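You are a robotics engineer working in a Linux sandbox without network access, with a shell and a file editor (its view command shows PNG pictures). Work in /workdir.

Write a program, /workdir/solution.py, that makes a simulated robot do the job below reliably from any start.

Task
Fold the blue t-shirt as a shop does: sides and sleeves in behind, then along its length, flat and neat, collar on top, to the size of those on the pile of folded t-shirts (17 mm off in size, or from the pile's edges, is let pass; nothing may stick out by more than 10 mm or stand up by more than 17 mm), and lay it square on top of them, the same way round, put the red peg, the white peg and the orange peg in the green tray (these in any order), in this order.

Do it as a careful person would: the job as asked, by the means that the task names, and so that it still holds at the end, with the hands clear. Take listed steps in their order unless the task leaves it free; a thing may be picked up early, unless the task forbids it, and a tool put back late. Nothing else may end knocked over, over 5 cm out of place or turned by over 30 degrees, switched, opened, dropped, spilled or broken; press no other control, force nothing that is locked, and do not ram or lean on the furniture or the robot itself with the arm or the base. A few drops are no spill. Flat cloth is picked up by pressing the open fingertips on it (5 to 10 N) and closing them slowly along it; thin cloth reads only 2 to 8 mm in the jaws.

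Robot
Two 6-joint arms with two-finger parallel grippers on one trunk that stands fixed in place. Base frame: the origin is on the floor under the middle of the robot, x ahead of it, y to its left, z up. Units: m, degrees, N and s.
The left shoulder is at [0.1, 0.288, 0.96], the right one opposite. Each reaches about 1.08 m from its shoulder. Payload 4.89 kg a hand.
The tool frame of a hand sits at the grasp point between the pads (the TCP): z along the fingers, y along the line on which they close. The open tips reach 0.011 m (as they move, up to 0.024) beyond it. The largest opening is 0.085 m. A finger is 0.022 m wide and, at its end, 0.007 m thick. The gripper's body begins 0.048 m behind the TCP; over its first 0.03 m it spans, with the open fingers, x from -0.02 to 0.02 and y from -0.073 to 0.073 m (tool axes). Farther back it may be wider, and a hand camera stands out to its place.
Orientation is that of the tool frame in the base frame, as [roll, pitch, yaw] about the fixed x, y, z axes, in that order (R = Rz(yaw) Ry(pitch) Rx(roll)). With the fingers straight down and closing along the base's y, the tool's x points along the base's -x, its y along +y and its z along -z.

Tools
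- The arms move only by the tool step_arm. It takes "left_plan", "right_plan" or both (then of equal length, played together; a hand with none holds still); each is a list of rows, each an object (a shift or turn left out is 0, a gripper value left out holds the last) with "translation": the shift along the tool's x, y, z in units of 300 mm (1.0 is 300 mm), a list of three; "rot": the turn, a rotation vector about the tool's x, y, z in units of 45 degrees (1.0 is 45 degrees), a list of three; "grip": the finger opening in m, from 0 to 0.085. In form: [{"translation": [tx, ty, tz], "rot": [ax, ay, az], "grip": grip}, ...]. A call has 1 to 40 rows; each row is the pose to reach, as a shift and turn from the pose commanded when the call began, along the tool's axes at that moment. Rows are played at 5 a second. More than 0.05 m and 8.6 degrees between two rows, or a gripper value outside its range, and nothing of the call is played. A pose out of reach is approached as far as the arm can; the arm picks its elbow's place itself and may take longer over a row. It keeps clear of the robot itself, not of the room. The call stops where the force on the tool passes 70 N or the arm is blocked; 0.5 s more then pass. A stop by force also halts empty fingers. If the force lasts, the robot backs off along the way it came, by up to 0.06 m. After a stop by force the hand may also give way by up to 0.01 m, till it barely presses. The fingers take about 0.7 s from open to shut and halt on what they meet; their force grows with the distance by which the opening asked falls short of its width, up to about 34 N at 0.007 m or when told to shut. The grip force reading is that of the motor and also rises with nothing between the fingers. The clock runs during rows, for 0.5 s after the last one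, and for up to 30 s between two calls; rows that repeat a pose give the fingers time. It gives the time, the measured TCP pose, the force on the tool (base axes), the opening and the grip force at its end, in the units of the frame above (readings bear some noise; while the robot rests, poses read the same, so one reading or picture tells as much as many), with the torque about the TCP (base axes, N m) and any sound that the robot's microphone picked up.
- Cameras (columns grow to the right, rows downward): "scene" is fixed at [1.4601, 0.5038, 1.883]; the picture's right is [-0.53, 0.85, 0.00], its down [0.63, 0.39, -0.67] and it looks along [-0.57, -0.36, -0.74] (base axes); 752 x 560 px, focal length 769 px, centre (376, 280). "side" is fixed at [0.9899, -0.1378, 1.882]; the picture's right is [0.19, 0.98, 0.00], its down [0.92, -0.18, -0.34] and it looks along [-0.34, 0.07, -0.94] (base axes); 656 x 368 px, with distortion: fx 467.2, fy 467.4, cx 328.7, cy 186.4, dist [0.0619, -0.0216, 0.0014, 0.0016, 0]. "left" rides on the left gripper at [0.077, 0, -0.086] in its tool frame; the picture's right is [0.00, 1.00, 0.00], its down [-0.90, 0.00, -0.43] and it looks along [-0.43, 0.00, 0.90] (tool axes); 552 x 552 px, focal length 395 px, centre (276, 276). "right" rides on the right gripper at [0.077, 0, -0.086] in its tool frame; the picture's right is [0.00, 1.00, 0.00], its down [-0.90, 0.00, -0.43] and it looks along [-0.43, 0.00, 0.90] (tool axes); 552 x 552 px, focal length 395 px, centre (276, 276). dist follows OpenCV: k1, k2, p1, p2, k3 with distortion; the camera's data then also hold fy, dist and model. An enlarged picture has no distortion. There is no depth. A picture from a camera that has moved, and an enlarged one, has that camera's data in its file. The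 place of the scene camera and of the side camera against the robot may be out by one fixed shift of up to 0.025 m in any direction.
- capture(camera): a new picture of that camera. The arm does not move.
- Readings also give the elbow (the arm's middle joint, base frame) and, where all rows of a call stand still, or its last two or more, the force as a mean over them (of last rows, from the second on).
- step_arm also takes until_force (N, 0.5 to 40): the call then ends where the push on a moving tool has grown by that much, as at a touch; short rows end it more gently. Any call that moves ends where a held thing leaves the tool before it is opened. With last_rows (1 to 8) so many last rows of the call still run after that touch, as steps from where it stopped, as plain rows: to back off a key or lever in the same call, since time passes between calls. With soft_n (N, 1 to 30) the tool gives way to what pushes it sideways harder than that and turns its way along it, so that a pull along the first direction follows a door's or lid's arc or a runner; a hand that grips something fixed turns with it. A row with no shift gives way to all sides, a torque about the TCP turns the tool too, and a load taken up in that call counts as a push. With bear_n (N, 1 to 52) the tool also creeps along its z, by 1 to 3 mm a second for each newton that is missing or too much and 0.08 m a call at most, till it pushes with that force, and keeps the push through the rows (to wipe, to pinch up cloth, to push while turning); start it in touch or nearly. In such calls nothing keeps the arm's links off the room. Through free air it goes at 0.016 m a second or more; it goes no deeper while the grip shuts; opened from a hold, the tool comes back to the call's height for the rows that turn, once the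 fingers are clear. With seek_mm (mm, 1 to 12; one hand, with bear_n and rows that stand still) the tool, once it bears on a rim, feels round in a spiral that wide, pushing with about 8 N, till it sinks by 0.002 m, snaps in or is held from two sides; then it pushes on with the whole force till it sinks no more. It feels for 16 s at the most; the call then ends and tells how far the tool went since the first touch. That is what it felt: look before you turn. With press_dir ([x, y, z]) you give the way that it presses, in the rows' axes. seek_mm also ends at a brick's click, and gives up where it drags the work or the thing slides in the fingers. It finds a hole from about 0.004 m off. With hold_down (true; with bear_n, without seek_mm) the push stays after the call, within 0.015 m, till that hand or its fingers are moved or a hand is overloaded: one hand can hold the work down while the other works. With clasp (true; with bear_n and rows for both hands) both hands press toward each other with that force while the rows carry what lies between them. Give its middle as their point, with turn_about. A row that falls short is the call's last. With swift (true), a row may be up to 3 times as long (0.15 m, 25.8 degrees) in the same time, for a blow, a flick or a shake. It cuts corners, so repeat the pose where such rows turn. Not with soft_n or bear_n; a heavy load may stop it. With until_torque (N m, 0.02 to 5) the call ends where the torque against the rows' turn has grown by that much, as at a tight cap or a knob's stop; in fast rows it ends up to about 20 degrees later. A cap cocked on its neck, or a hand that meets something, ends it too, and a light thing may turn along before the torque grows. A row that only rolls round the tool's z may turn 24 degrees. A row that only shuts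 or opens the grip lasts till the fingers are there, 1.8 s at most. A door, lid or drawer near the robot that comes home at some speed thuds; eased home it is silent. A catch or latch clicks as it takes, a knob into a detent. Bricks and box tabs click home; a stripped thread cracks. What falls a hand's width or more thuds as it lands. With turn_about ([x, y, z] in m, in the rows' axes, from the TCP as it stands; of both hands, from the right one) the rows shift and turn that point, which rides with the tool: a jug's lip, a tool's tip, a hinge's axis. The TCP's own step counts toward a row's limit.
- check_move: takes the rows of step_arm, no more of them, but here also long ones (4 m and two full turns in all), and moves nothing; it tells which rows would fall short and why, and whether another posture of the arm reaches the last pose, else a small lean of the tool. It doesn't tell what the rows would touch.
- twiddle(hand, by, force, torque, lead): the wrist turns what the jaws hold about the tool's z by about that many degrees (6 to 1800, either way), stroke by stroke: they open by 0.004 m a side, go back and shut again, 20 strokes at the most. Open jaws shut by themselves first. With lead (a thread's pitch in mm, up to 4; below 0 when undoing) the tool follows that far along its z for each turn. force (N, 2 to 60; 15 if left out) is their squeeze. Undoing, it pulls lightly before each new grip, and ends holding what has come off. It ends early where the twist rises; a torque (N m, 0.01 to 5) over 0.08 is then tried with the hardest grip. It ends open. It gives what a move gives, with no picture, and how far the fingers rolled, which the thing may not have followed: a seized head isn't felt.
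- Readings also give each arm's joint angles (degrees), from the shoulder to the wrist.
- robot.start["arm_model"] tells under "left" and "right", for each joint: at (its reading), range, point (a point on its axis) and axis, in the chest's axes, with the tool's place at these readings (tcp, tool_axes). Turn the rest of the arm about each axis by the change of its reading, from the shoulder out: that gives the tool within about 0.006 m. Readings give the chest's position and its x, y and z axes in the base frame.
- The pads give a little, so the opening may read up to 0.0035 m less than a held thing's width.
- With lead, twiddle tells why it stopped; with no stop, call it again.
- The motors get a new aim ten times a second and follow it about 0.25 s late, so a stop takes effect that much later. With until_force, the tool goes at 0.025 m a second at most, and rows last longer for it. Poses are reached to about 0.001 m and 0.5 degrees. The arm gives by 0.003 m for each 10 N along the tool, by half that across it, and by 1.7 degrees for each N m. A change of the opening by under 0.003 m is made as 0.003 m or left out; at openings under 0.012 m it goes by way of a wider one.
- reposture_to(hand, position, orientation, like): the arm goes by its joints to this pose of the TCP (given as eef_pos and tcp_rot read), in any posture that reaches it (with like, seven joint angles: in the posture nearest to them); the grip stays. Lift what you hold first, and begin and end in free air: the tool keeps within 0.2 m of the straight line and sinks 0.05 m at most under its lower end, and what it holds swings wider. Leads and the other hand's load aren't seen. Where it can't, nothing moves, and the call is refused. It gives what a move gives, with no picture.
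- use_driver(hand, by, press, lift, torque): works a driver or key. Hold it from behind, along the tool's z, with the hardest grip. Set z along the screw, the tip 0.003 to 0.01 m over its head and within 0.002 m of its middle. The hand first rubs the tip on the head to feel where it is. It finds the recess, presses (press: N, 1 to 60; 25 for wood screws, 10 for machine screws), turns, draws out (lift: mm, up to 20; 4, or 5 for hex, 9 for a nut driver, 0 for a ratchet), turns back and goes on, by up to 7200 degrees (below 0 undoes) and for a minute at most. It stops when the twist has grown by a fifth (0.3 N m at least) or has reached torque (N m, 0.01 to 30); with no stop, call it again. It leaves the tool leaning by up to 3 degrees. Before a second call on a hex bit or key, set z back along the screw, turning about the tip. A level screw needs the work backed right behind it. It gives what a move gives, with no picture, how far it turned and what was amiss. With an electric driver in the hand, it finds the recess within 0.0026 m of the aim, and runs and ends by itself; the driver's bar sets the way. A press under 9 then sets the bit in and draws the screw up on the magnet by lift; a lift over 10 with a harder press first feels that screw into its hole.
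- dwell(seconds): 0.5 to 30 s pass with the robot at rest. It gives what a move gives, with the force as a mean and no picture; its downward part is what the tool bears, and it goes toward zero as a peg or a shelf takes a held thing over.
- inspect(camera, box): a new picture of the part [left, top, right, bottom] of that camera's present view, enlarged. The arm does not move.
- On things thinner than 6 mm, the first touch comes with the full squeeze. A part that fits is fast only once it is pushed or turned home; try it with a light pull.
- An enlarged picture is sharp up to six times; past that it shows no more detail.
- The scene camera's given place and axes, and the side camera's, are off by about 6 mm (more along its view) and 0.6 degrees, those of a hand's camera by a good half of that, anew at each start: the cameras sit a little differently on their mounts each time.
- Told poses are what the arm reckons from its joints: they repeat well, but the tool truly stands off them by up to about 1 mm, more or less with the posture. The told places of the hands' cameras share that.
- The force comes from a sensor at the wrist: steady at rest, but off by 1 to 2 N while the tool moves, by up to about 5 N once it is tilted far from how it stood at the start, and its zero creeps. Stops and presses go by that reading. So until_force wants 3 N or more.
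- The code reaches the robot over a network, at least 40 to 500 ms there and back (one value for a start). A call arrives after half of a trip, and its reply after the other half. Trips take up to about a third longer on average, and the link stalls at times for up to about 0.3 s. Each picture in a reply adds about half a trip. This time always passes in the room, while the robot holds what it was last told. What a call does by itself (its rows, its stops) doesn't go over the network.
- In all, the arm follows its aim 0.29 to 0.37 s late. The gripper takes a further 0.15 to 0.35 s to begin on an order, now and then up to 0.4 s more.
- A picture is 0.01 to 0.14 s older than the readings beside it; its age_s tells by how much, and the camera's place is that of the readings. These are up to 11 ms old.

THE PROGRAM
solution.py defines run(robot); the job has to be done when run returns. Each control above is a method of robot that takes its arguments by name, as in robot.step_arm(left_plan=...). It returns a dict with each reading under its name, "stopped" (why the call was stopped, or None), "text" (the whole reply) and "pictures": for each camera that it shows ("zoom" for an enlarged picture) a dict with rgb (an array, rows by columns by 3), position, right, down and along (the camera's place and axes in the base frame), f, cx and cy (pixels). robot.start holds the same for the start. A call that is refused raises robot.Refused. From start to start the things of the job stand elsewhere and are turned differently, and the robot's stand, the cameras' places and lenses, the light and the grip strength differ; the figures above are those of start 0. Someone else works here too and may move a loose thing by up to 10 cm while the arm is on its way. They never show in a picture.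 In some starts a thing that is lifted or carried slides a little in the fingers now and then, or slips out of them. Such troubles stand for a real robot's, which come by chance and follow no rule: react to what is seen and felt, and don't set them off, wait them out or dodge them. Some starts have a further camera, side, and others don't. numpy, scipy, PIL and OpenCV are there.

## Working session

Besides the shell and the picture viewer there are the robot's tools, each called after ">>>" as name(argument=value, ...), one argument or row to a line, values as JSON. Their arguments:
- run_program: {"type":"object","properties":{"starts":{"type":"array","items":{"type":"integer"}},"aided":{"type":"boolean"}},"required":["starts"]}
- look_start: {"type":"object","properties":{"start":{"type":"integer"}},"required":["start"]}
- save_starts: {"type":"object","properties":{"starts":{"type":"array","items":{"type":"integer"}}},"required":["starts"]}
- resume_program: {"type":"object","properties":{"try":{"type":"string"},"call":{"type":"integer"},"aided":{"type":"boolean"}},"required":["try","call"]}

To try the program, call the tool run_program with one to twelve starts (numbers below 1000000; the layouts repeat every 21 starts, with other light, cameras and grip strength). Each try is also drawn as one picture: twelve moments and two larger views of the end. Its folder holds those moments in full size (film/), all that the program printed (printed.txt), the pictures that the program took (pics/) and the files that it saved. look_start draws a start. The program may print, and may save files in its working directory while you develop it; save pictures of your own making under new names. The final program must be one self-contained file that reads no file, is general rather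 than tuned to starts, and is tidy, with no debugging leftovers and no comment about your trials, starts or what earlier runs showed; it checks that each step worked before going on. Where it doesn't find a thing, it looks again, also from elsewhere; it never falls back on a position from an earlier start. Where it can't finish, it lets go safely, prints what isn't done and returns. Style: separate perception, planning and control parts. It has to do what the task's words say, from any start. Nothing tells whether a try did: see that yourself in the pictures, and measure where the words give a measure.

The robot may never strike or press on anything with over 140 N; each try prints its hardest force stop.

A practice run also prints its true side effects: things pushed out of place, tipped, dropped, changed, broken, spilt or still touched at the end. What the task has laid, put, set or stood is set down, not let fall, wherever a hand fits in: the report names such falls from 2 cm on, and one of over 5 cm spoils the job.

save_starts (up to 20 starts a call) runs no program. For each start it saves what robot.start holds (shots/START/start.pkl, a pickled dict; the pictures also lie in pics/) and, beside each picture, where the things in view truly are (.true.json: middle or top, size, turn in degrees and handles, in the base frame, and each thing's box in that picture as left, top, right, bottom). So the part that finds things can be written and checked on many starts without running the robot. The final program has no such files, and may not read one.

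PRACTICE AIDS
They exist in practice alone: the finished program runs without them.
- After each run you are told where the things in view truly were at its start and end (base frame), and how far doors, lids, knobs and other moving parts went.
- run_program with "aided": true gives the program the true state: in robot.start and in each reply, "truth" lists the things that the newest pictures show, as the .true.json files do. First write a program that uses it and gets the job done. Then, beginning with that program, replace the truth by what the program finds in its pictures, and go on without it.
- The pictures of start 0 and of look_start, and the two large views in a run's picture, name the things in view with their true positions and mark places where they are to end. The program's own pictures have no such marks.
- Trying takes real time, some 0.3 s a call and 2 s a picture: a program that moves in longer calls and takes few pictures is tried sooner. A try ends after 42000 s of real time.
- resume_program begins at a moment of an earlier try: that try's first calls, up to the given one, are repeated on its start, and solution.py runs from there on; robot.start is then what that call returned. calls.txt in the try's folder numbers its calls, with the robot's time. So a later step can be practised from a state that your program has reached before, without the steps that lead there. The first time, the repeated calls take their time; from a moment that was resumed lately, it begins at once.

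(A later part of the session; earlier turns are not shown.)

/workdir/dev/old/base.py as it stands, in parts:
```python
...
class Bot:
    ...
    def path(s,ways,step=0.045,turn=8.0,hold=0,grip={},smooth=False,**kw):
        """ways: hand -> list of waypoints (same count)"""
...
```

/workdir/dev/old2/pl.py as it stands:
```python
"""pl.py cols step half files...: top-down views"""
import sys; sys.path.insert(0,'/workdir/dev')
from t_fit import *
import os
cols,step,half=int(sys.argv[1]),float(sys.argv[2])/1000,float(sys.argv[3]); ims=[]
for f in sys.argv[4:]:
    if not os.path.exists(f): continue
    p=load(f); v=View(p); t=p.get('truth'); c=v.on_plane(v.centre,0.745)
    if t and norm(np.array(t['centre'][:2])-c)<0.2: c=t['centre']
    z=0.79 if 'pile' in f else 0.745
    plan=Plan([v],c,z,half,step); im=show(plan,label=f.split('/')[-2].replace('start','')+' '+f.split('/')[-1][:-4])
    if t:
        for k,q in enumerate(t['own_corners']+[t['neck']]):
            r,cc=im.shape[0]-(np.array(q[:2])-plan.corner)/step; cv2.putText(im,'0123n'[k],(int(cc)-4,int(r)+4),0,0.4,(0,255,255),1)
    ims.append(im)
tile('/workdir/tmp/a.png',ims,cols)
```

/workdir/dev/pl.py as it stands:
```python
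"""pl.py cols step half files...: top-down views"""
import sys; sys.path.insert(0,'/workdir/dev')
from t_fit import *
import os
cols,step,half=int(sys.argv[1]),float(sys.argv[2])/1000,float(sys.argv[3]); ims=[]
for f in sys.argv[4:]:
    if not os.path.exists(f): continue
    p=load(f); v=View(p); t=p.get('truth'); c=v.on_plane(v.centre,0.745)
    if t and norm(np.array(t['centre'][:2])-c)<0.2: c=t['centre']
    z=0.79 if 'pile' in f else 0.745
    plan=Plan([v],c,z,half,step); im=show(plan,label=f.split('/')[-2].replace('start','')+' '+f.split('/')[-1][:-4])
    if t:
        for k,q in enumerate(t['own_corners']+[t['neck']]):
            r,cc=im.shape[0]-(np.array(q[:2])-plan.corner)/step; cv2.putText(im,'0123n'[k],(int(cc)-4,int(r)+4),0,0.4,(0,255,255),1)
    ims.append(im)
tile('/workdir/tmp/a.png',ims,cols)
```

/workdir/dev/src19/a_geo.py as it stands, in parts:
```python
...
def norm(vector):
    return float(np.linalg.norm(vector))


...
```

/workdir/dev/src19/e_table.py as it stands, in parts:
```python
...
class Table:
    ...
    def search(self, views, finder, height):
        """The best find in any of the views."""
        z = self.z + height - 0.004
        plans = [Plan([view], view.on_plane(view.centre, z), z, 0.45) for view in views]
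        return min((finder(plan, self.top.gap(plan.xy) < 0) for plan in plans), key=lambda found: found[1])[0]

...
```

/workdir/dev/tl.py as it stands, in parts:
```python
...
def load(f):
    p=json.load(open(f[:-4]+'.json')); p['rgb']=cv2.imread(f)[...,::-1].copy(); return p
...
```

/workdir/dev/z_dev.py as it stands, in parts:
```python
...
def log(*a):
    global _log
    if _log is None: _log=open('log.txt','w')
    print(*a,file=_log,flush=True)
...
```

```bash
cd /workdir && R=runs/019_start; python dev/pl.py 5 1 0.16 ${R}25/v171_packet.png ${R}31/v155_packet.png ${R}28/v169_packet.png ${R}29/v191_packet.png ${R}39/v155_packet.png ${R}25/v183_pile.png ${R}31/v168_pile.png ${R}28/v182_pile.png ${R}29/v204_pile.png ${R}39/v167_pile.png; python - <<'E'
import cv2,json,numpy as np,glob
ims=[]
for tag in ('turnhang','laid'):
  row=[]
  for s in (25,31,28,29,39):
    f=glob.glob(f'/workdir/runs/019_start{s}/v*_{tag}.png')[0]
    p=json.load(open(f[:-3]+'json')); im=cv2.imread(f)
    y=0.02 if s==25 else -0.17
    loc=np.array([p['right'],p['down'],p['along']])@(np.array([0.72,y,0.88])-p['position'])
    c=np.array([p['cx'],p['cy']])+p['f']*loc[:2]/loc[2]
    r=int(p['f']*0.2/loc[2])
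    M=np.array([[160/r,0,160-c[0]*160/r],[0,160/r,160-c[1]*160/r]])
    row.append(cv2.warpAffine(im,M,(320,320),flags=cv2.INTER_CUBIC))
  ims.append(np.hstack(row))
cv2.imwrite('/workdir/tmp/b.png',np.vstack(ims))
E
```

```text
(no output)
```

View /workdir/tmp/a.png

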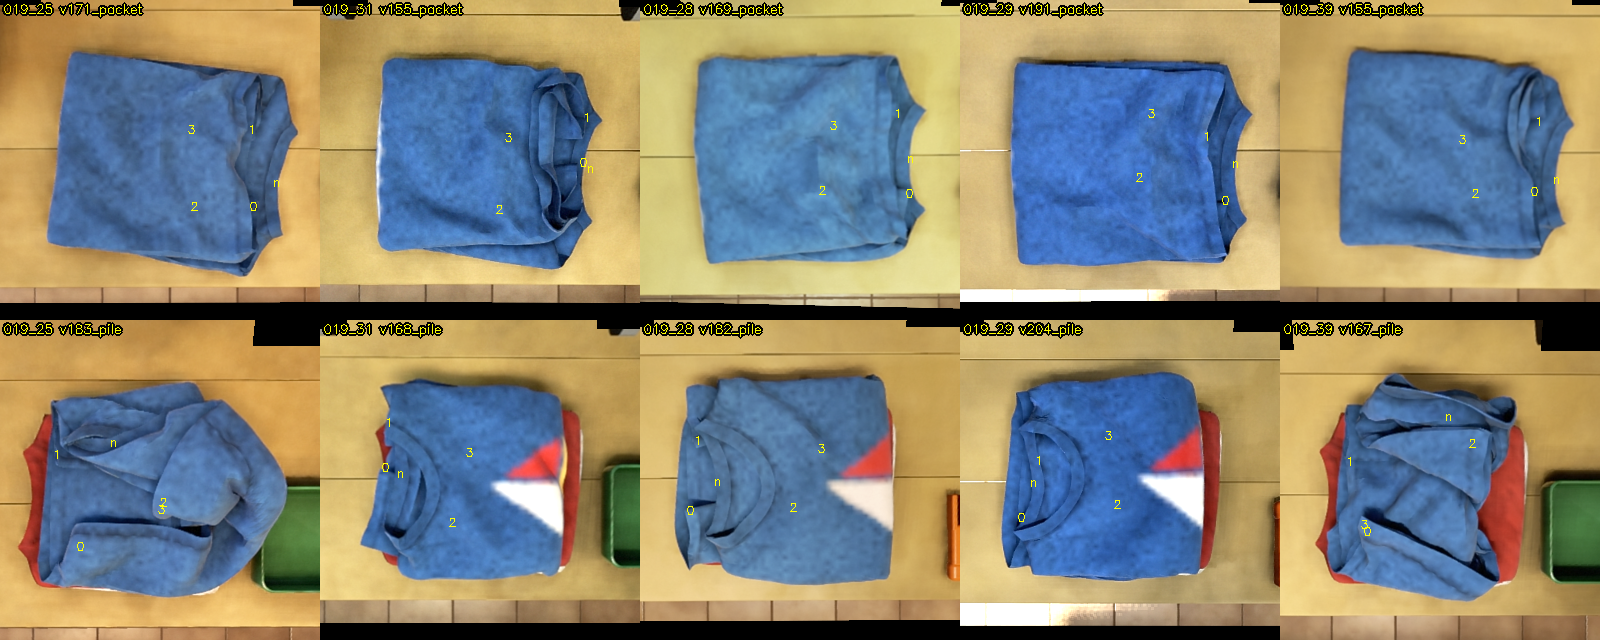

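View /workdir/tmp/b.png

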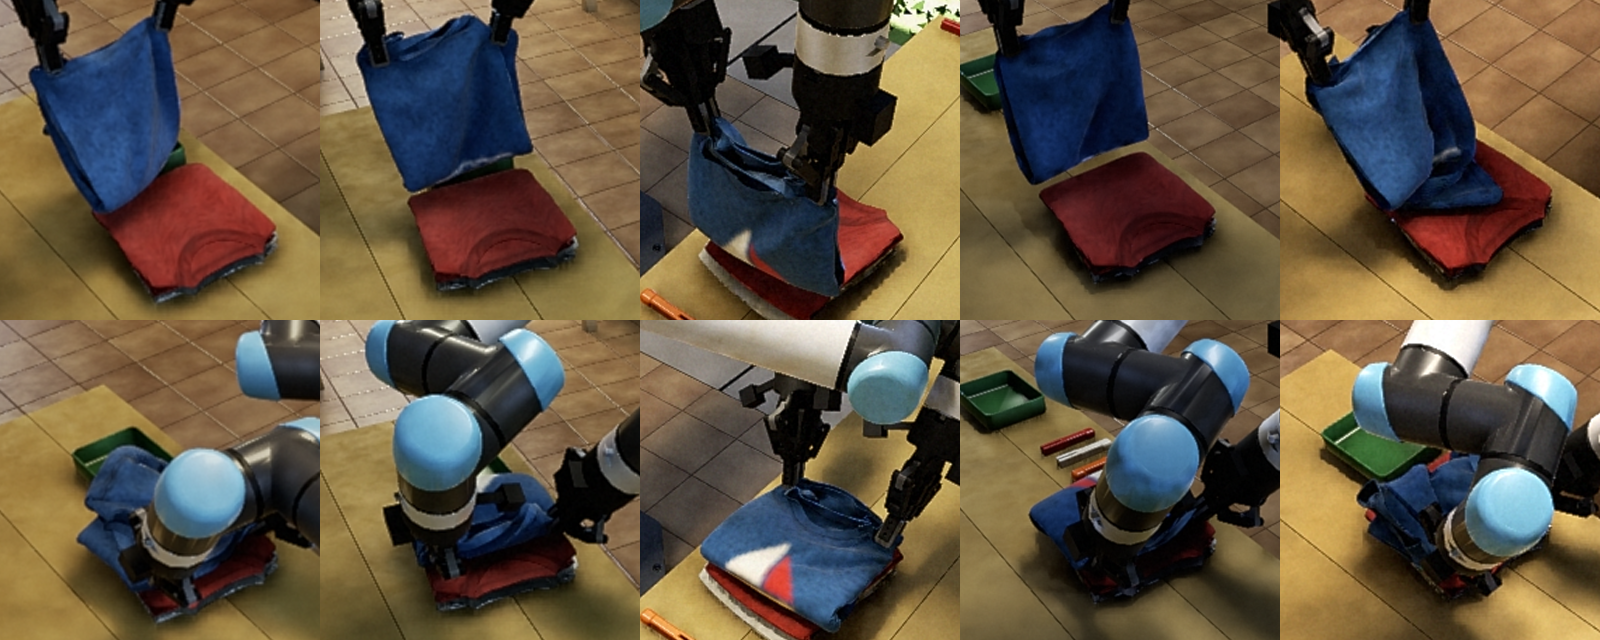

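```bash
cd /workdir && python - <<'E'
import json,glob
for s in (25,31,28,29,39):
    for f in sorted(glob.glob(f'runs/019_start{s}/v*.json')):
        if any(k in f for k in ('strip','back','packet','_pile','_one')) and 'the_' not in f:
            t=json.load(open(f))['truth']
            print(s,f.split('/')[-1][:-5],{k:v for k,v in t.items() if k in('centre','size','top_z','yaw')})
p=json.load(open('runs/019_start28/v182_pile.json'))
for t in p['all']: print(t)
E
R=runs/019_start; python dev/pl.py 5 1 0.16 ${R}29/v204_pile.png ${R}29/v2{10,16,22,28}_packet.png; cat runs/019_start28/printed.txt; sed -n '/#191/,/#211/p' runs/019_start29/log.txt | cut -c1-220; for s in 25 31 28 29 39; do grep -E "PIC.*strip" -B1 runs/019_start$s/log.txt | cut -c1-60 | head -1; done
```

```text
25 v133_one {'centre': [0.734, 0.151, 0.744], 'top_z': 0.758}
25 v144_strip {'centre': [0.714, 0.148, 0.747], 'top_z': 0.768}
25 v155_back {'centre': [0.714, 0.214, 0.751], 'top_z': 0.778}
25 v161_packet {'centre': [0.708, 0.296, 0.751], 'top_z': 0.773}
25 v171_packet {'centre': [0.708, 0.296, 0.751], 'top_z': 0.773}
25 v183_pile {'centre': [0.74, -0.011, 0.806], 'top_z': 0.87}
25 v189_packet {'centre': [0.736, 0.004, 0.803], 'top_z': 0.863}
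31 v114_one {'centre': [0.733, 0.074, 0.745], 'top_z': 0.764}
31 v123_strip {'centre': [0.694, 0.074, 0.747], 'top_z': 0.769}
31 v133_back {'centre': [0.689, 0.148, 0.752], 'top_z': 0.782}
31 v139_packet {'centre': [0.71, 0.106, 0.752], 'top_z': 0.781}
31 v155_packet {'centre': [0.71, 0.106, 0.752], 'top_z': 0.781}
31 v168_pile {'centre': [0.717, -0.174, 0.798], 'top_z': 0.832}
28 v131_one {'centre': [0.787, -0.097, 0.745], 'top_z': 0.762}
28 v141_strip {'centre': [0.755, -0.093, 0.747], 'top_z': 0.769}
28 v152_back {'centre': [0.748, -0.161, 0.752], 'top_z': 0.784}
28 v158_packet {'centre': [0.767, 0.067, 0.752], 'top_z': 0.782}
28 v169_packet {'centre': [0.767, 0.067, 0.752], 'top_z': 0.782}
28 v182_pile {'centre': [0.767, -0.22, 0.797], 'top_z': 0.819}
29 v153_one {'centre': [0.736, -0.092, 0.745], 'top_z': 0.767}
29 v164_strip {'centre': [0.71, -0.091, 0.747], 'top_z': 0.774}
29 v174_back {'centre': [0.708, -0.158, 0.751], 'top_z': 0.778}
29 v180_packet {'centre': [0.709, 0.067, 0.751], 'top_z': 0.778}
29 v191_packet {'centre': [0.709, 0.067, 0.751], 'top_z': 0.778}
29 v204_pile {'centre': [0.723, -0.206, 0.799], 'top_z': 0.83}
29 v210_packet {'centre': [0.722, -0.209, 0.797], 'top_z': 0.826}
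29 v216_packet {'centre': [0.721, -0.21, 0.797], 'top_z': 0.827}
29 v222_packet {'centre': [0.72, -0.212, 0.797], 'top_z': 0.827}
29 v228_packet {'centre': [0.72, -0.212, 0.797], 'top_z': 0.827}
39 v114_one {'centre': [0.741, 0.097, 0.745], 'top_z': 0.76}
39 v123_strip {'centre': [0.699, 0.094, 0.748], 'top_z': 0.782}
39 v133_back {'centre': [0.693, 0.163, 0.753], 'top_z': 0.779}
39 v139_packet {'centre': [0.715, 0.103, 0.752], 'top_z': 0.778}
39 v155_packet {'centre': [0.715, 0.103, 0.752], 'top_z': 0.778}
39 v167_pile {'centre': [0.737, -0.191, 0.806], 'top_z': 0.857}
{'name': 'blue t-shirt', 'centre': [0.767, -0.22, 0.797], 'corners': [[0.67, -0.305, 0.798], [0.869, -0.294, 0.786], [0.856, -0.11, 0.797], [0.677, -0.11, 0.796]], 'top_z': 0.819, 'own_corners': [[0.737, -0.11, 0.808], [0.806, -0.118, 0.812], [0.74, -0.213, 0.788], [0.798, -0.241, 0.803]], 'lies_open': 0.28, 'neck': [0.765, -0.137, 0.795]}
{'name': 'red peg', 'centre': [0.702, 0.375, 0.748], 'size': [0.096, 0.019, 0.016], 'yaw': 180.0, 'tilt': 0, 'foot_top_z': [0.74, 0.756]}
{'name': 'peg dish', 'top': [0.73, -0.64, 0.744], 'size': [0.144, 0.104], 'yaw': -90.0}
{'name': 'white peg', 'centre': [0.699, -0.449, 0.748], 'size': [0.096, 0.019, 0.016], 'yaw': 0.0, 'tilt': 0, 'foot_top_z': [0.74, 0.756]}
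{'name': 'orange peg', 'centre': [0.702, -0.395, 0.748], 'size': [0.096, 0.019, 0.016], 'yaw': 0.0, 'tilt': 0, 'foot_top_z': [0.74, 0.756]}
{'name': 'folded red t-shirt', 'centre': [0.765, -0.206, 0.771], 'size': [0.189, 0.229, 0.021], 'yaw': -4.0, 'tilt': 0, 'foot_top_z': [0.761, 0.782]}
{'name': 'folded white t-shirt', 'centre': [0.767, -0.208, 0.75], 'size': [0.189, 0.229, 0.021], 'yaw': -7.0, 'tilt': 0, 'foot_top_z': [0.738, 0.762]}
#191 PIC left packet own [[0.668, -0.038, 0.749], [0.732, -0.02, 0.75], [0.692, 0.048, 0.751], [0.755, 0.036, 0.745]] neck [0.705, -0.048, 0.742] top 0.778
   fit [ 0.709 -0.053] 90.0 1 0.85
   folded 0.225 [0.194 0.194 0.197 0.198 0.197] [0.1   0.098 0.101 0.104 0.103]
#192 t408+3.7 8r R2944 | l [ 0.635 -0.024  0.811] [ 0 24  0] F[-0.1  1.1  0.3] w0.0503 | r [ 0.78  -0.026  0.806] [0 0 0] F[-0.7  0.7 -1. ] w0.0503  
#193 t412+3.9 3r R2977 | l [ 0.635 -0.024  0.756] [ 0 24  0] F[0.1 0.6 1. ] w0.0503 | r [ 0.779 -0.025  0.75 ] [0 0 0] F[-0.4  0.1  0.6] w0.0503  
#194 t413+1.0 1r R2994 | l [ 0.635 -0.024  0.753] [ 0 24  0] F[-1.   1.1  4.4] w0.0503 | r [ 0.78  -0.025  0.748] [0 0 1] F[-0.8  0.6  5.9] w0.0507  
#195 t414+1.1 1r R3012 | l [ 0.635 -0.024  0.752] [ 0 24  0] F[-0.9  0.8  5.5] w0.0503  
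#196 t417+2.8 1r R3070 | l [ 0.635 -0.025  0.755] [ 0 24  0] F[0.2 1.7 8.6] w0.004 | r [ 0.78  -0.024  0.751] [0 0 0] F[-2.9  1.5 12. ] w0.0068  
#197 t423+6.3 27r R3189 | l [ 0.639 -0.301  0.99 ] [-3 24  0] F[ 0.   1.1 -0.7] w0.004 | r [ 0.784 -0.31   0.989] [-3  0  0] F[-1.   0.6 -1.3] w0.0061  
#198 PIC scene turnhang own [[0.663, -0.313, 0.997], [0.734, -0.312, 0.986], [0.698, -0.297, 0.908], [0.762, -0.302, 0.927]] neck [0.711, -0.321, 0.988] top 1.013
#199 t428+4.4 16r R3284 | l [ 0.649 -0.125  0.805] [ -3  22 -38] F[-2.3  1.8  0.9] w0.004 | r [ 0.793 -0.133  0.804] [ -3  -2 -38] F[-1.5  1.6  0.2] w0.0061  
#200 PIC scene laid own [[0.673, -0.128, 0.817], [0.743, -0.131, 0.806], [0.699, -0.202, 0.796], [0.767, -0.193, 0.795]] neck [0.72, -0.139, 0.811] top 0.832
#201 t430+1.8 3r R3322 | l [ 0.649 -0.125  0.808] [ -3  22 -38] F[-1.8  1.8  0.3] w0.03 | r [ 0.794 -0.133  0.806] [ -3  -2 -38] F[-1.2  2.3 -0.5] w0.03  
#202 t432+2.8 10r R3358 | l [ 0.652 -0.045  0.839] [ -3  23 -12] F[-1.3  1.3  0.4] w0.03 | r [ 0.798 -0.053  0.833] [ -3  -1 -12] F[-0.2  0.3 -1.6] w0.03  
#203 t435+2.5 8r R3360 | r [ 0.771 -0.196  1.033] [  0 -12   0] F[-1.4 -0.2 -1. ] w0.0851  
#204 PIC right pile own [[0.685, -0.107, 0.789], [0.742, -0.125, 0.797], [0.699, -0.203, 0.797], [0.767, -0.194, 0.796]] neck [0.72, -0.119, 0.79] top 0.83
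   fit [ 0.726 -0.087] 267.9 1 0.59
   folded 0.195 [0.19  0.194 0.201 0.201 0.188] [0.095 0.097 0.103 0.108 0.1  ]
   off [ 0.004 -0.012] 0.9916996371065352 0.013529778469677609
#205 t437+2.0 3r R3363 | r [ 0.721 -0.183  0.825] [20  0  0] F[-0.6  0.3 -0.3] w0.0851  
#206 t440+2.8 4r R3400 | r [ 0.722 -0.184  0.783] [20  0  0] F[-0.7  0.1  1.2] w0.0851 stopped in row 4 (right hand): the force on the tool changed by as much as was asked; the commanded pose now l 
#207 t441+1.1 1r R3423 | r [ 0.718 -0.195  0.781] [19  0  0] F[0.7 1.6 1.6] w0.0857  
#208 t442+1.4 3r R3445 | r [ 0.718 -0.195  0.831] [19  0  0] F[-0.7  0.4 -1.2] w0.0851  
#209 t444+1.8 3r R3447 | r [ 0.771 -0.195  1.033] [  0 -12   0] F[-1.8 -0.2 -0.2] w0.0851  
#210 PIC right packet own [[0.686, -0.109, 0.788], [0.741, -0.125, 0.796], [0.697, -0.205, 0.797], [0.765, -0.195, 0.797]] neck [0.718, -0.122, 0.788] top 0.826
   fit [ 0.722 -0.085] 269.9 1 0.64
   folded 0.197 [0.185 0.189 0.194 0.195 0.189] [0.092 0.093 0.096 0.101 0.098]
   off [ 0.004 -0.012] 2.963474550154217 0.01684074170586504
#211 t446+2.1 3r R3450 | r [ 0.722 -0.184  0.825] [21  0  0] F[ 0.  -0.2 -1.1] w0.0851  
#143 t290+2.6 8r R2259 | l [0.762 0.146 1.068] [  0 -12   0]
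#122 t222+2.2 7r R1677 | l [0.751 0.077 1.066] [  0 -10  -1]
#140 t261+2.4 8r R1993 | r [ 0.785 -0.106  1.069] [ 1 -6  2]
#163 t339+2.5 7r R2504 | r [ 0.755 -0.091  1.07 ] [  0 -10  
#122 t238+2.3 7r R1946 | l [0.751 0.095 1.072] [ 0 -8 -2] F[
```

View /workdir/tmp/a.png

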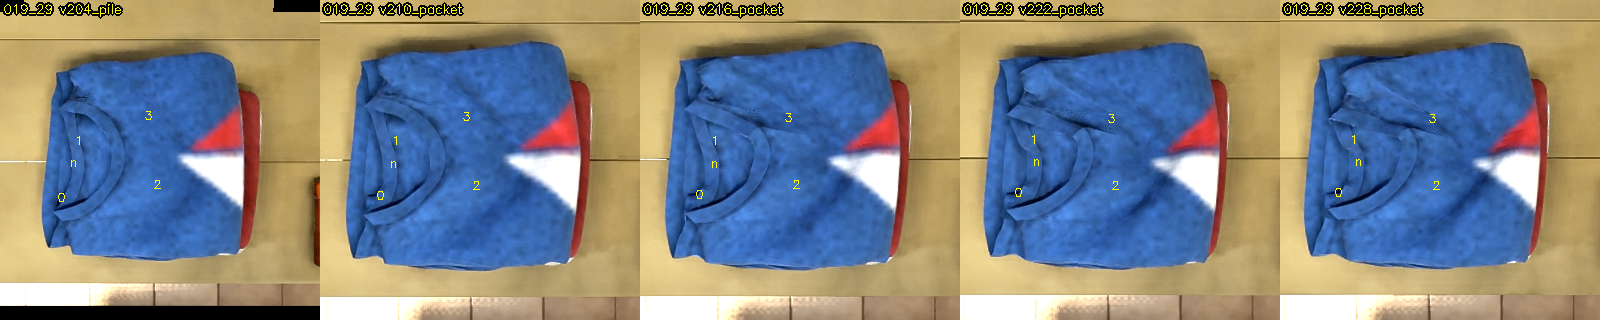

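```bash
cd /workdir && R=runs/019_start; python dev/pl.py 5 2 0.32 ${R}27/v{108,122,145,158}_state.png ${R}30/v109_state.png ${R}30/v{124,231,246}_state.png ${R}34/v{254,268}_state.png ${R}23/v{185,201,229}_state.png ${R}21/v278_state.png ${R}32/v242_state.png ${R}31/v{088,101}_state.png ${R}28/v{103,118}_state.png  ${R}29/v140_state.png
```

```text
(no output)
```

View /workdir/tmp/a.png

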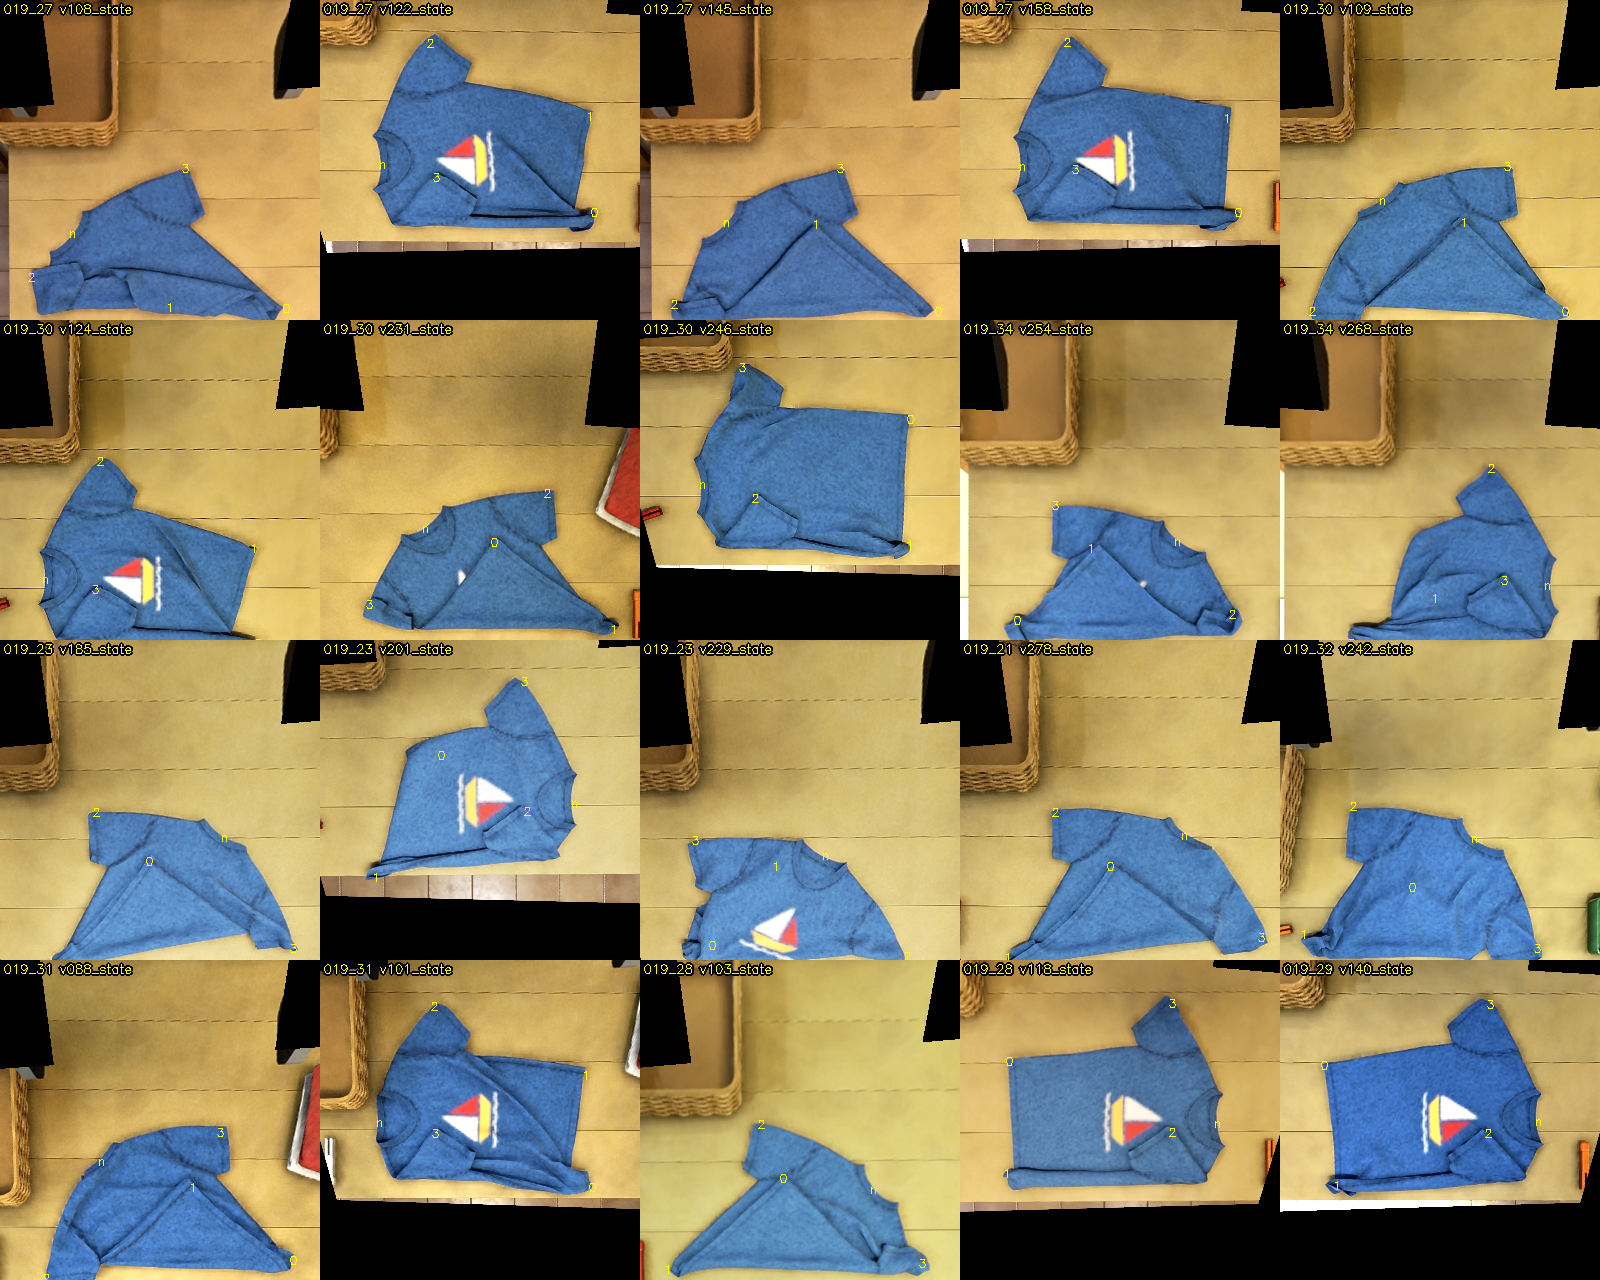

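```bash
cd /workdir && cat > dev/crop.py <<'E'
"""crop.py cols px half x y z files...: crops of fixed-camera pictures round a point ('c' = true centre of the shirt)"""
import cv2,json,numpy as np,sys,os
cols,px,half=int(sys.argv[1]),int(sys.argv[2]),float(sys.argv[3]); ims=[]
for f in sys.argv[4:]:
    if not os.path.exists(f): continue
    p=json.load(open(f[:-3]+'json')); im=cv2.imread(f)
    t=p.get('truth'); pt=np.array(t['centre'] if t else [0.8,0,0.9])
    loc=np.array([p['right'],p['down'],p['along']])@(pt-p['position'])
    c=np.array([p['cx'],p['cy']])+p['f']*loc[:2]/loc[2]
    s=px/2/(p['f']*half/loc[2])
    M=np.array([[s,0,px/2-c[0]*s],[0,s,px/2-c[1]*s]])
    im=cv2.warpAffine(im,M,(px,px),flags=cv2.INTER_CUBIC)
    im=(255*(im/255.)**0.7).astype(np.uint8)
    if t:
        for k,q in enumerate(t['own_corners']+[t['neck']]):
            l=np.array([p['right'],p['down'],p['along']])@(np.array(q)-p['position']); u=M@np.r_[np.array([p['cx'],p['cy']])+p['f']*l[:2]/l[2],1]
            cv2.putText(im,'0123n'[k],(int(u[0])-4,int(u[1])+4),0,0.4,(0,255,255),1)
    lab=f.split('/')[-2].replace('start','')+' '+f.split('/')[-1][:-4]
    cv2.putText(im,lab,(3,14),0,0.45,(0,0,0),3);cv2.putText(im,lab,(3,14),0,0.45,(0,255,255),1)
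    ims.append(im)
while len(ims)%cols: ims.append(np.zeros_like(ims[0]))
cv2.imwrite('/workdir/tmp/b.png',np.vstack([np.hstack(ims[r:r+cols]) for r in range(0,len(ims),cols)]))
E
R=runs/019_start; f(){ ls ${R}$1/v*_sidehang.png | sed -n $2p; }; python dev/crop.py 5 320 0.33 $(f 27 1) $(f 27 2) $(f 30 1) $(f 34 1) $(f 23 1) $(f 31 1) $(f 28 1) $(f 29 1) $(f 39 1) $(f 30 3); for s in 34 23 28; do grep -B9 -m1 "sidehang" ${R}$s/log.txt | cut -c1-230; grep -m1 -A4 sidehang ${R}$s/log.txt | cut -c1-200; done
```

```text
   fit [ 0.812 -0.193] 141.0 -1 0.91
#255 t456+4.3 7r R3790 | l [0.63  0.154 0.802] [85  0  0] F[-0.2  0.1 -0.3] w0.0396 | r [ 0.847 -0.058  0.802] [-39   0   0] F[ 0.3  0.  -0.6] w0.0404  
#256 t459+2.9 3r R3801 | l [0.63  0.154 0.747] [85  0  0] F[-0.5  0.3  2.7] w0.04 | r [ 0.848 -0.058  0.746] [-39   0   0] F[ 0.3 -0.6  0.4] w0.0404  
#257 t460+0.9 1r R3808 | l [0.629 0.154 0.746] [85  0  0] F[-1.6  0.5 10.8] w0.0408 | r [ 0.848 -0.058  0.744] [-39   0   0] F[ 0.1 -0.8  5.5] w0.0404  
#258 t461+0.9 1r R3816 | l [0.63  0.154 0.746] [85  0  0] F[-1.6  0.6  9. ] w0.0404  
#259 t467+5.7 1r R3880 | l [0.63  0.154 0.748] [84  0  0] F[-2.3  1.4 10.7] w0.0064 | r [ 0.848 -0.057  0.746] [-39   0   0] F[ 0.9 -1.   8. ] w0.0048  
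#260 t469+2.8 10r R3906 | l [0.778 0.096 1.189] [90 30  0] F[ 0.1  0.3 -2.3] w0.006 | r [ 0.778 -0.235  1.19 ] [-90  30   0] F[ 0.2  2.4 -1.5] w0.0044  
#261 t471+2.0 11r R3922 | l [0.779 0.117 1.189] [90 30  0] F[ 0.7 -1.1 -1.9] w0.006 | r [ 0.778 -0.256  1.19 ] [-90  30   0] F[ 0.5  4.1 -1. ] w0.0044 stopped in row 7 (left hand): the force on the tool changed by as much as was a
   span 0.37277887593713793
#262 PIC scene sidehang own [[0.774, 0.109, 1.201], [0.756, -0.096, 1.11], [0.753, -0.174, 0.85], [0.796, -0.201, 1.085]] neck [0.764, -0.281, 1.085] top 1.208
#262 PIC scene sidehang own [[0.774, 0.109, 1.201], [0.756, -0.096, 1.11], [0.753, -0.174, 0.85], [0.796, -0.201, 1.085]] neck [0.764, -0.281, 1.085] top 1.208
#263 t475+3.3 7r R3948 | l [1.033 0.114 1.161] [90 46 -9] F[ 0.  -0.3 -3.8] w0.006 | r [ 1.033 -0.254  1.16 ] [-90  39   3] F[ 0.4  3.8 -1.1] w0.0044  
#264 t479+4.1 17r R3979 | l [0.624 0.113 0.758] [90 38  0] F[ 1.3 -0.6 -2.2] w0.006 | r [ 0.623 -0.253  0.757] [-90  38   0] F[ 0.3  3.9 -0.8] w0.0044  
#265 t480+1.3 3r R3988 | l [0.624 0.113 0.762] [90 38  0] F[ 0.5  1.1 -2.7] w0.0279 | r [ 0.623 -0.253  0.761] [-90  38   0] F[ 0.3  2.5 -1. ] w0.0283  
#266 t481+1.1 1r R3993 | l [0.593 0.112 0.792] [90 38  0] F[ 0.3  1.2 -2.4] w0.0279 | r [ 0.592 -0.254  0.79 ] [-90  38   0] F[ 0.1  2.1 -0.7] w0.0283  
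   pinch off right 35 [0.94 0.07] 0
#186 t361+5.4 10r R2946 | l [0.658 0.266 0.803] [105   0   1] F[-0.5  0.1  0.6] w0.0404 | r [0.941 0.07  0.81 ] [ 2 26  1] F[ 0.   1.4 -1.8] w0.0404  
#187 t364+3.2 3r R2953 | l [0.658 0.266 0.746] [105   0   1] F[-0.7  0.   0.7] w0.0404 | r [0.942 0.069 0.752] [ 2 26  1] F[ 0.4  1.2 -1.7] w0.0404  
#188 t365+1.0 1r R2962 | l [0.659 0.266 0.743] [105   0   0] F[-0.8  0.6  4. ] w0.0404 | r [0.942 0.069 0.749] [ 2 26  1] F[-0.5  1.   1. ] w0.0404  
#189 t366+1.1 1r R2971 | l [0.659 0.266 0.743] [105   0   0] F[-1.   0.2  5.4] w0.0404 | r [0.942 0.069 0.749] [ 2 26  1] F[-0.8  0.5  2.9] w0.0404  
#190 t368+1.6 1r R2990 | l [0.659 0.266 0.745] [105   0   0] F[-2.7  0.2  9.8] w0.0028 | r [0.942 0.07  0.751] [ 2 27  1] F[-0.4  1.2  4.4] w0.0032  
#191 t371+3.1 11r R3025 | l [0.83  0.275 1.19 ] [90 30  0] F[-0.5 -0.5  0. ] w0.0028 | r [ 0.83  -0.053  1.188] [-90  30   0] F[ 0.5  2.  -1.9] w0.0032  
#192 t373+2.4 11r R3047 | l [0.83  0.301 1.19 ] [90 30  0] F[ 0.  -2.   0.3] w0.0028 | r [ 0.83  -0.081  1.189] [-90  30   0] F[-0.1  3.4 -2.8] w0.0032 stopped in row 8 (left hand): the force on the tool changed by as much as was 
   span 0.38189575442004653
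#193 PIC scene sidehang own [[0.804, 0.144, 0.976], [0.827, 0.311, 1.197], [0.871, -0.03, 1.114], [0.825, -0.016, 0.824]] neck [0.861, -0.094, 1.074] top 1.208
#193 PIC scene sidehang own [[0.804, 0.144, 0.976], [0.827, 0.311, 1.197], [0.871, -0.03, 1.114], [0.825, -0.016, 0.824]] neck [0.861, -0.094, 1.074] top 1.208
#194 t376+2.9 8r R3075 | l [1.084 0.3   1.16 ] [90 50 -4] F[-0.3 -2.4  0.8] w0.0028 | r [ 1.068 -0.078  1.159] [-90  59  18] F[ 1.2  3.9 -3.9] w0.0032  
#195 t380+4.4 17r R3120 | l [0.674 0.299 0.757] [90 38  0] F[ 0.2 -2.2  0.9] w0.0028 | r [ 0.673 -0.079  0.757] [-90  38   0] F[ 0.9  3.1 -1.7] w0.0032  
#196 t382+1.4 3r R3138 | l [0.674 0.299 0.761] [90 38  0] F[ 0.1 -0.8  0.5] w0.028 | r [ 0.674 -0.079  0.76 ] [-90  38   0] F[ 0.4  1.7 -2.6] w0.028  
#197 t383+1.2 1r R3150 | l [0.644 0.299 0.79 ] [90 38  0] F[ 0.2 -0.9  0.2] w0.028 | r [ 0.643 -0.079  0.791] [-90  38   0] F[ 1.   2.4 -2.5] w0.028  
#104 t179+4.9 10r R1262 | l [0.699 0.295 0.803] [110   0   0] F[0.8 0.5 0.7] w0.0396 | r [0.927 0.025 0.808] [-25  22 -10] F[ 0.7  0.2 -0.3] w0.04  
#105 t182+3.0 3r R1271 | l [0.699 0.295 0.747] [110   0   0] F[ 0.3 -0.1  0.6] w0.0396 | r [0.927 0.026 0.752] [-25  22 -10] F[ 0.7  0.5 -0.4] w0.04  
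#106 t183+1.0 1r R1282 | l [0.7   0.295 0.744] [110   0   0] F[-0.1  0.1  4.5] w0.04 | r [0.927 0.025 0.749] [-25  22 -10] F[1.  0.1 2.3] w0.04  
#107 t184+1.0 1r R1294 | l [0.7   0.295 0.744] [110   1   0] F[0.1 0.8 5.9] w0.0404 | r [0.927 0.026 0.749] [-25  22 -10] F[1.  0.  4.1] w0.04  
#108 t185+1.0 1r R1304 | r [0.927 0.026 0.749] [-25  22 -10] F[1.2 0.1 4.3] w0.04  
#109 t191+5.8 1r R1386 | l [0.701 0.295 0.746] [110   1   0] F[ 0.6 -0.4 10.6] w0.0052 | r [0.927 0.026 0.75 ] [-25  22 -10] F[ 0.4 -0.2  6.6] w0.0032  
#110 t194+2.9 11r R1427 | l [0.834 0.093 1.187] [90 30  0] F[ 0.2 -3.  -0.9] w0.0044 | r [ 0.834 -0.235  1.187] [-90  30   0] F[ 1.   1.2 -1.5] w0.0032  
#111 t196+2.5 10r R1455 | l [0.834 0.127 1.185] [90 30  0] F[ 0.3 -3.4 -0.4] w0.004 | r [ 0.833 -0.268  1.188] [-90  30   0] F[ 0.4  1.9 -1. ] w0.0032 stopped in row 9 (left hand): the force on the tool changed by as much as was a
   span 0.3945847843213312
#112 PIC scene sidehang own [[0.824, 0.112, 0.932], [0.837, 0.137, 1.181], [0.864, -0.212, 1.097], [0.814, -0.204, 0.823]] neck [0.826, -0.29, 1.065] top 1.197
#112 PIC scene sidehang own [[0.824, 0.112, 0.932], [0.837, 0.137, 1.181], [0.864, -0.212, 1.097], [0.814, -0.204, 0.823]] neck [0.826, -0.29, 1.065] top 1.197
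#113 t199+2.6 8r R1482 | l [1.083 0.124 1.161] [ 90  60 -15] F[ 1.1 -3.6 -0.2] w0.004 | r [ 1.087 -0.265  1.16 ] [-90  52   6] F[ 1.1  2.  -1.6] w0.0032  
#114 t203+4.2 17r R1527 | l [0.678 0.124 0.758] [90 38  0] F[ 0.  -3.6  0.1] w0.004 | r [ 0.677 -0.264  0.757] [-90  38   0] F[ 1.5  1.9 -0.5] w0.0032  
#115 t205+1.4 3r R1541 | l [0.677 0.124 0.761] [90 38  0] F[-0.1 -3.   0.4] w0.028 | r [ 0.677 -0.264  0.761] [-90  38   0] F[ 1.2  0.8 -1.1] w0.028  
#116 t206+1.0 1r R1547 | l [0.647 0.125 0.79 ] [90 38  0] F[ 0.4 -2.7 -0.9] w0.028 | r [ 0.646 -0.264  0.79 ] [-90  38   0] F[ 1.1  0.5 -1. ] w0.028  
```

View /workdir/tmp/b.png

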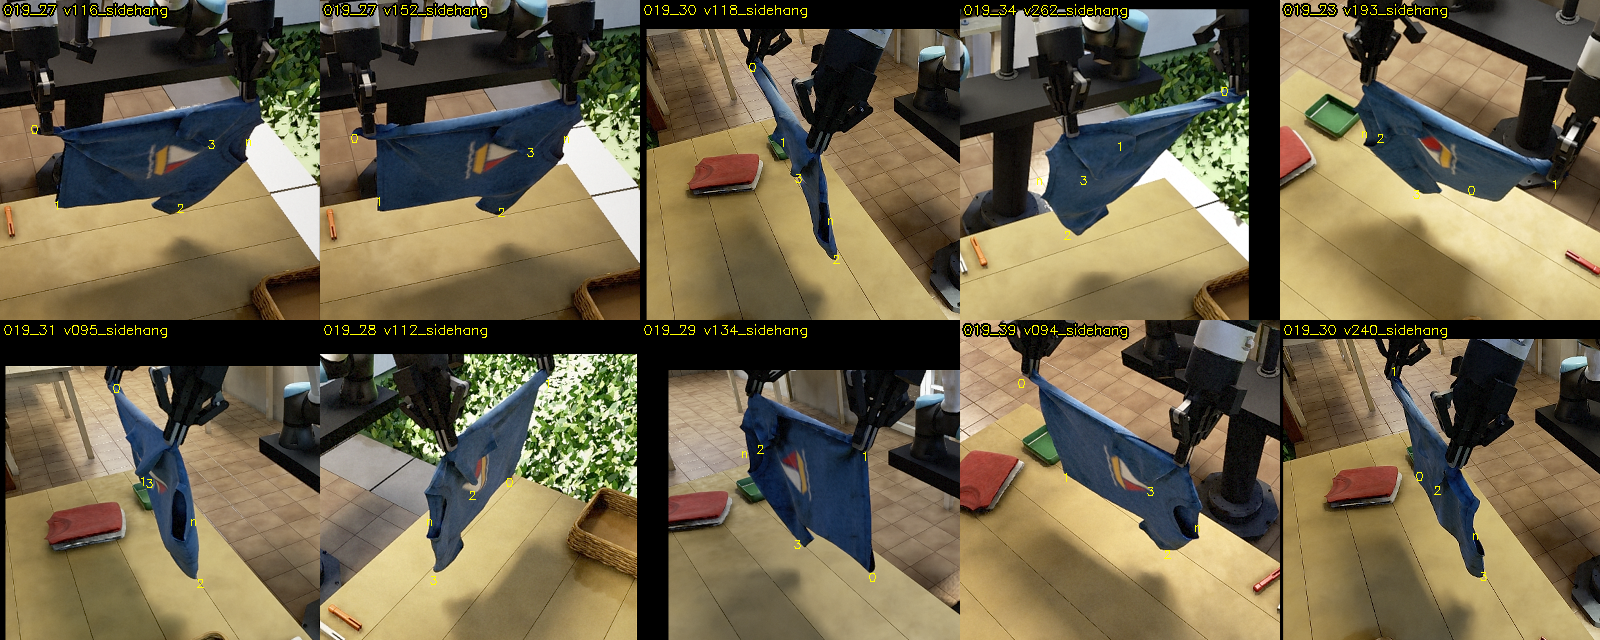

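```bash
cd /workdir && R=runs/019_start; python dev/pl.py 7 2.6 0.3 $(ls ${R}21/v*_state.png | tail -n +2) $(ls ${R}34/v*_state.png | sed -n 2,8p)  $(ls ${R}23/v*_state.png | sed -n 2,5p) $(ls ${R}27/v*_state.png | sed -n 6,8p) $(ls ${R}30/v*_state.png | sed -n 4,6p) $(ls ${R}32/v*_state.png | sed -n '2p;5p') $(ls ${R}29/v*_state.png | sed -n 2p) $(ls ${R}25/v*_state.png | sed -n 2p) $(ls ${R}37/v*_state.png | sed -n 2p); python - <<'E'
import re,numpy as np,json
for s in (21,25,34,37,27,30,31,23,28,32,29,39):
    L=open(f'/workdir/runs/019_start{s}/log.txt').read().split('\n'); out=[]
    for i,l in enumerate(L):
        if 'PIC scene dhang' in l:
            own=np.array(json.loads(re.search(r'own (\[\[.*\]\])',l).group(1)))
            m=L[i-2]; hs=[np.array(list(map(float,x.split()))) for x in re.findall(r'\| [lr] \[([^\]]*)\]',m)]
            ws=re.findall(r' w(0\.\d+)',m)
            out.append(' '.join(f"{'hhcc'[np.argmin(np.linalg.norm(own-h,axis=1))]}{np.argmin(np.linalg.norm(own-h,axis=1))}:{1000*np.linalg.norm(own-h,axis=1).min():.0f}(w{1000*float(w):.0f})" for h,w in zip(hs,ws))+' '+L[i-1][8:13])
    print(s,' | '.join(out))
E
```

```text
21 c2:150(w4) h0:14(w3) 0.453 | c3:95(w3) h1:8(w2) 0.513 | c3:6(w2) c2:23(w4) 0.463 | h1:30(w2) c3:100(w3) 0.481 | c2:19(w3) c3:36(w3) 0.439 | h1:21(w3) c3:14(w3) 0.518
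25 c2:188(w3) h0:30(w3) 0.477
34 h1:19(w3) c3:11(w3) 0.503 | h0:20(w6) c3:30(w3) 0.328 | h1:48(w5) c3:21(w2) 0.482 | h1:56(w6) h0:15(w4) 0.270 | h1:17(w3) c3:37(w6) 0.481 | h0:16(w4) c2:22(w4) 0.449
37 c2:185(w3) h0:28(w3) 0.457
27 c2:54(w4) h0:28(w3) 0.440 | c2:7(w3) h0:35(w3) 0.493 | c3:16(w4) h1:24(w2) 0.499 | c2:141(w4) h0:7(w4) 0.430 | c3:53(w2) h1:14(w4) 0.480
30 c2:24(w2) h0:23(w4) 0.468 | c3:55(w4) h1:13(w3) 0.487 | h0:17(w3) c2:14(w5) 0.508 | c3:23(w4) h1:16(w3) 0.511
31 c2:24(w2) h0:6(w3) 0.471
23 c2:121(w2) h0:21(w3) 0.474 | c3:149(w4) h1:12(w3) 0.444 | c2:83(w4) h0:19(w3) 0.464 | c2:40(w4) c3:21(w4) 0.430 | h1:12(w4) c3:17(w2) 0.521 | h0:40(w5) c2:19(w4) 0.420
28 h1:19(w3) c3:36(w3) 0.501
32 c2:147(w2) h0:26(w3) 0.488 | h0:6(w4) c3:57(w3) 0.334 | h1:35(w5) c3:22(w3) 0.456
29 c2:66(w4) h0:26(w3) 0.444 | h1:12(w3) c3:27(w2) 0.508
39 c2:27(w4) h0:14(w3) 0.498
```

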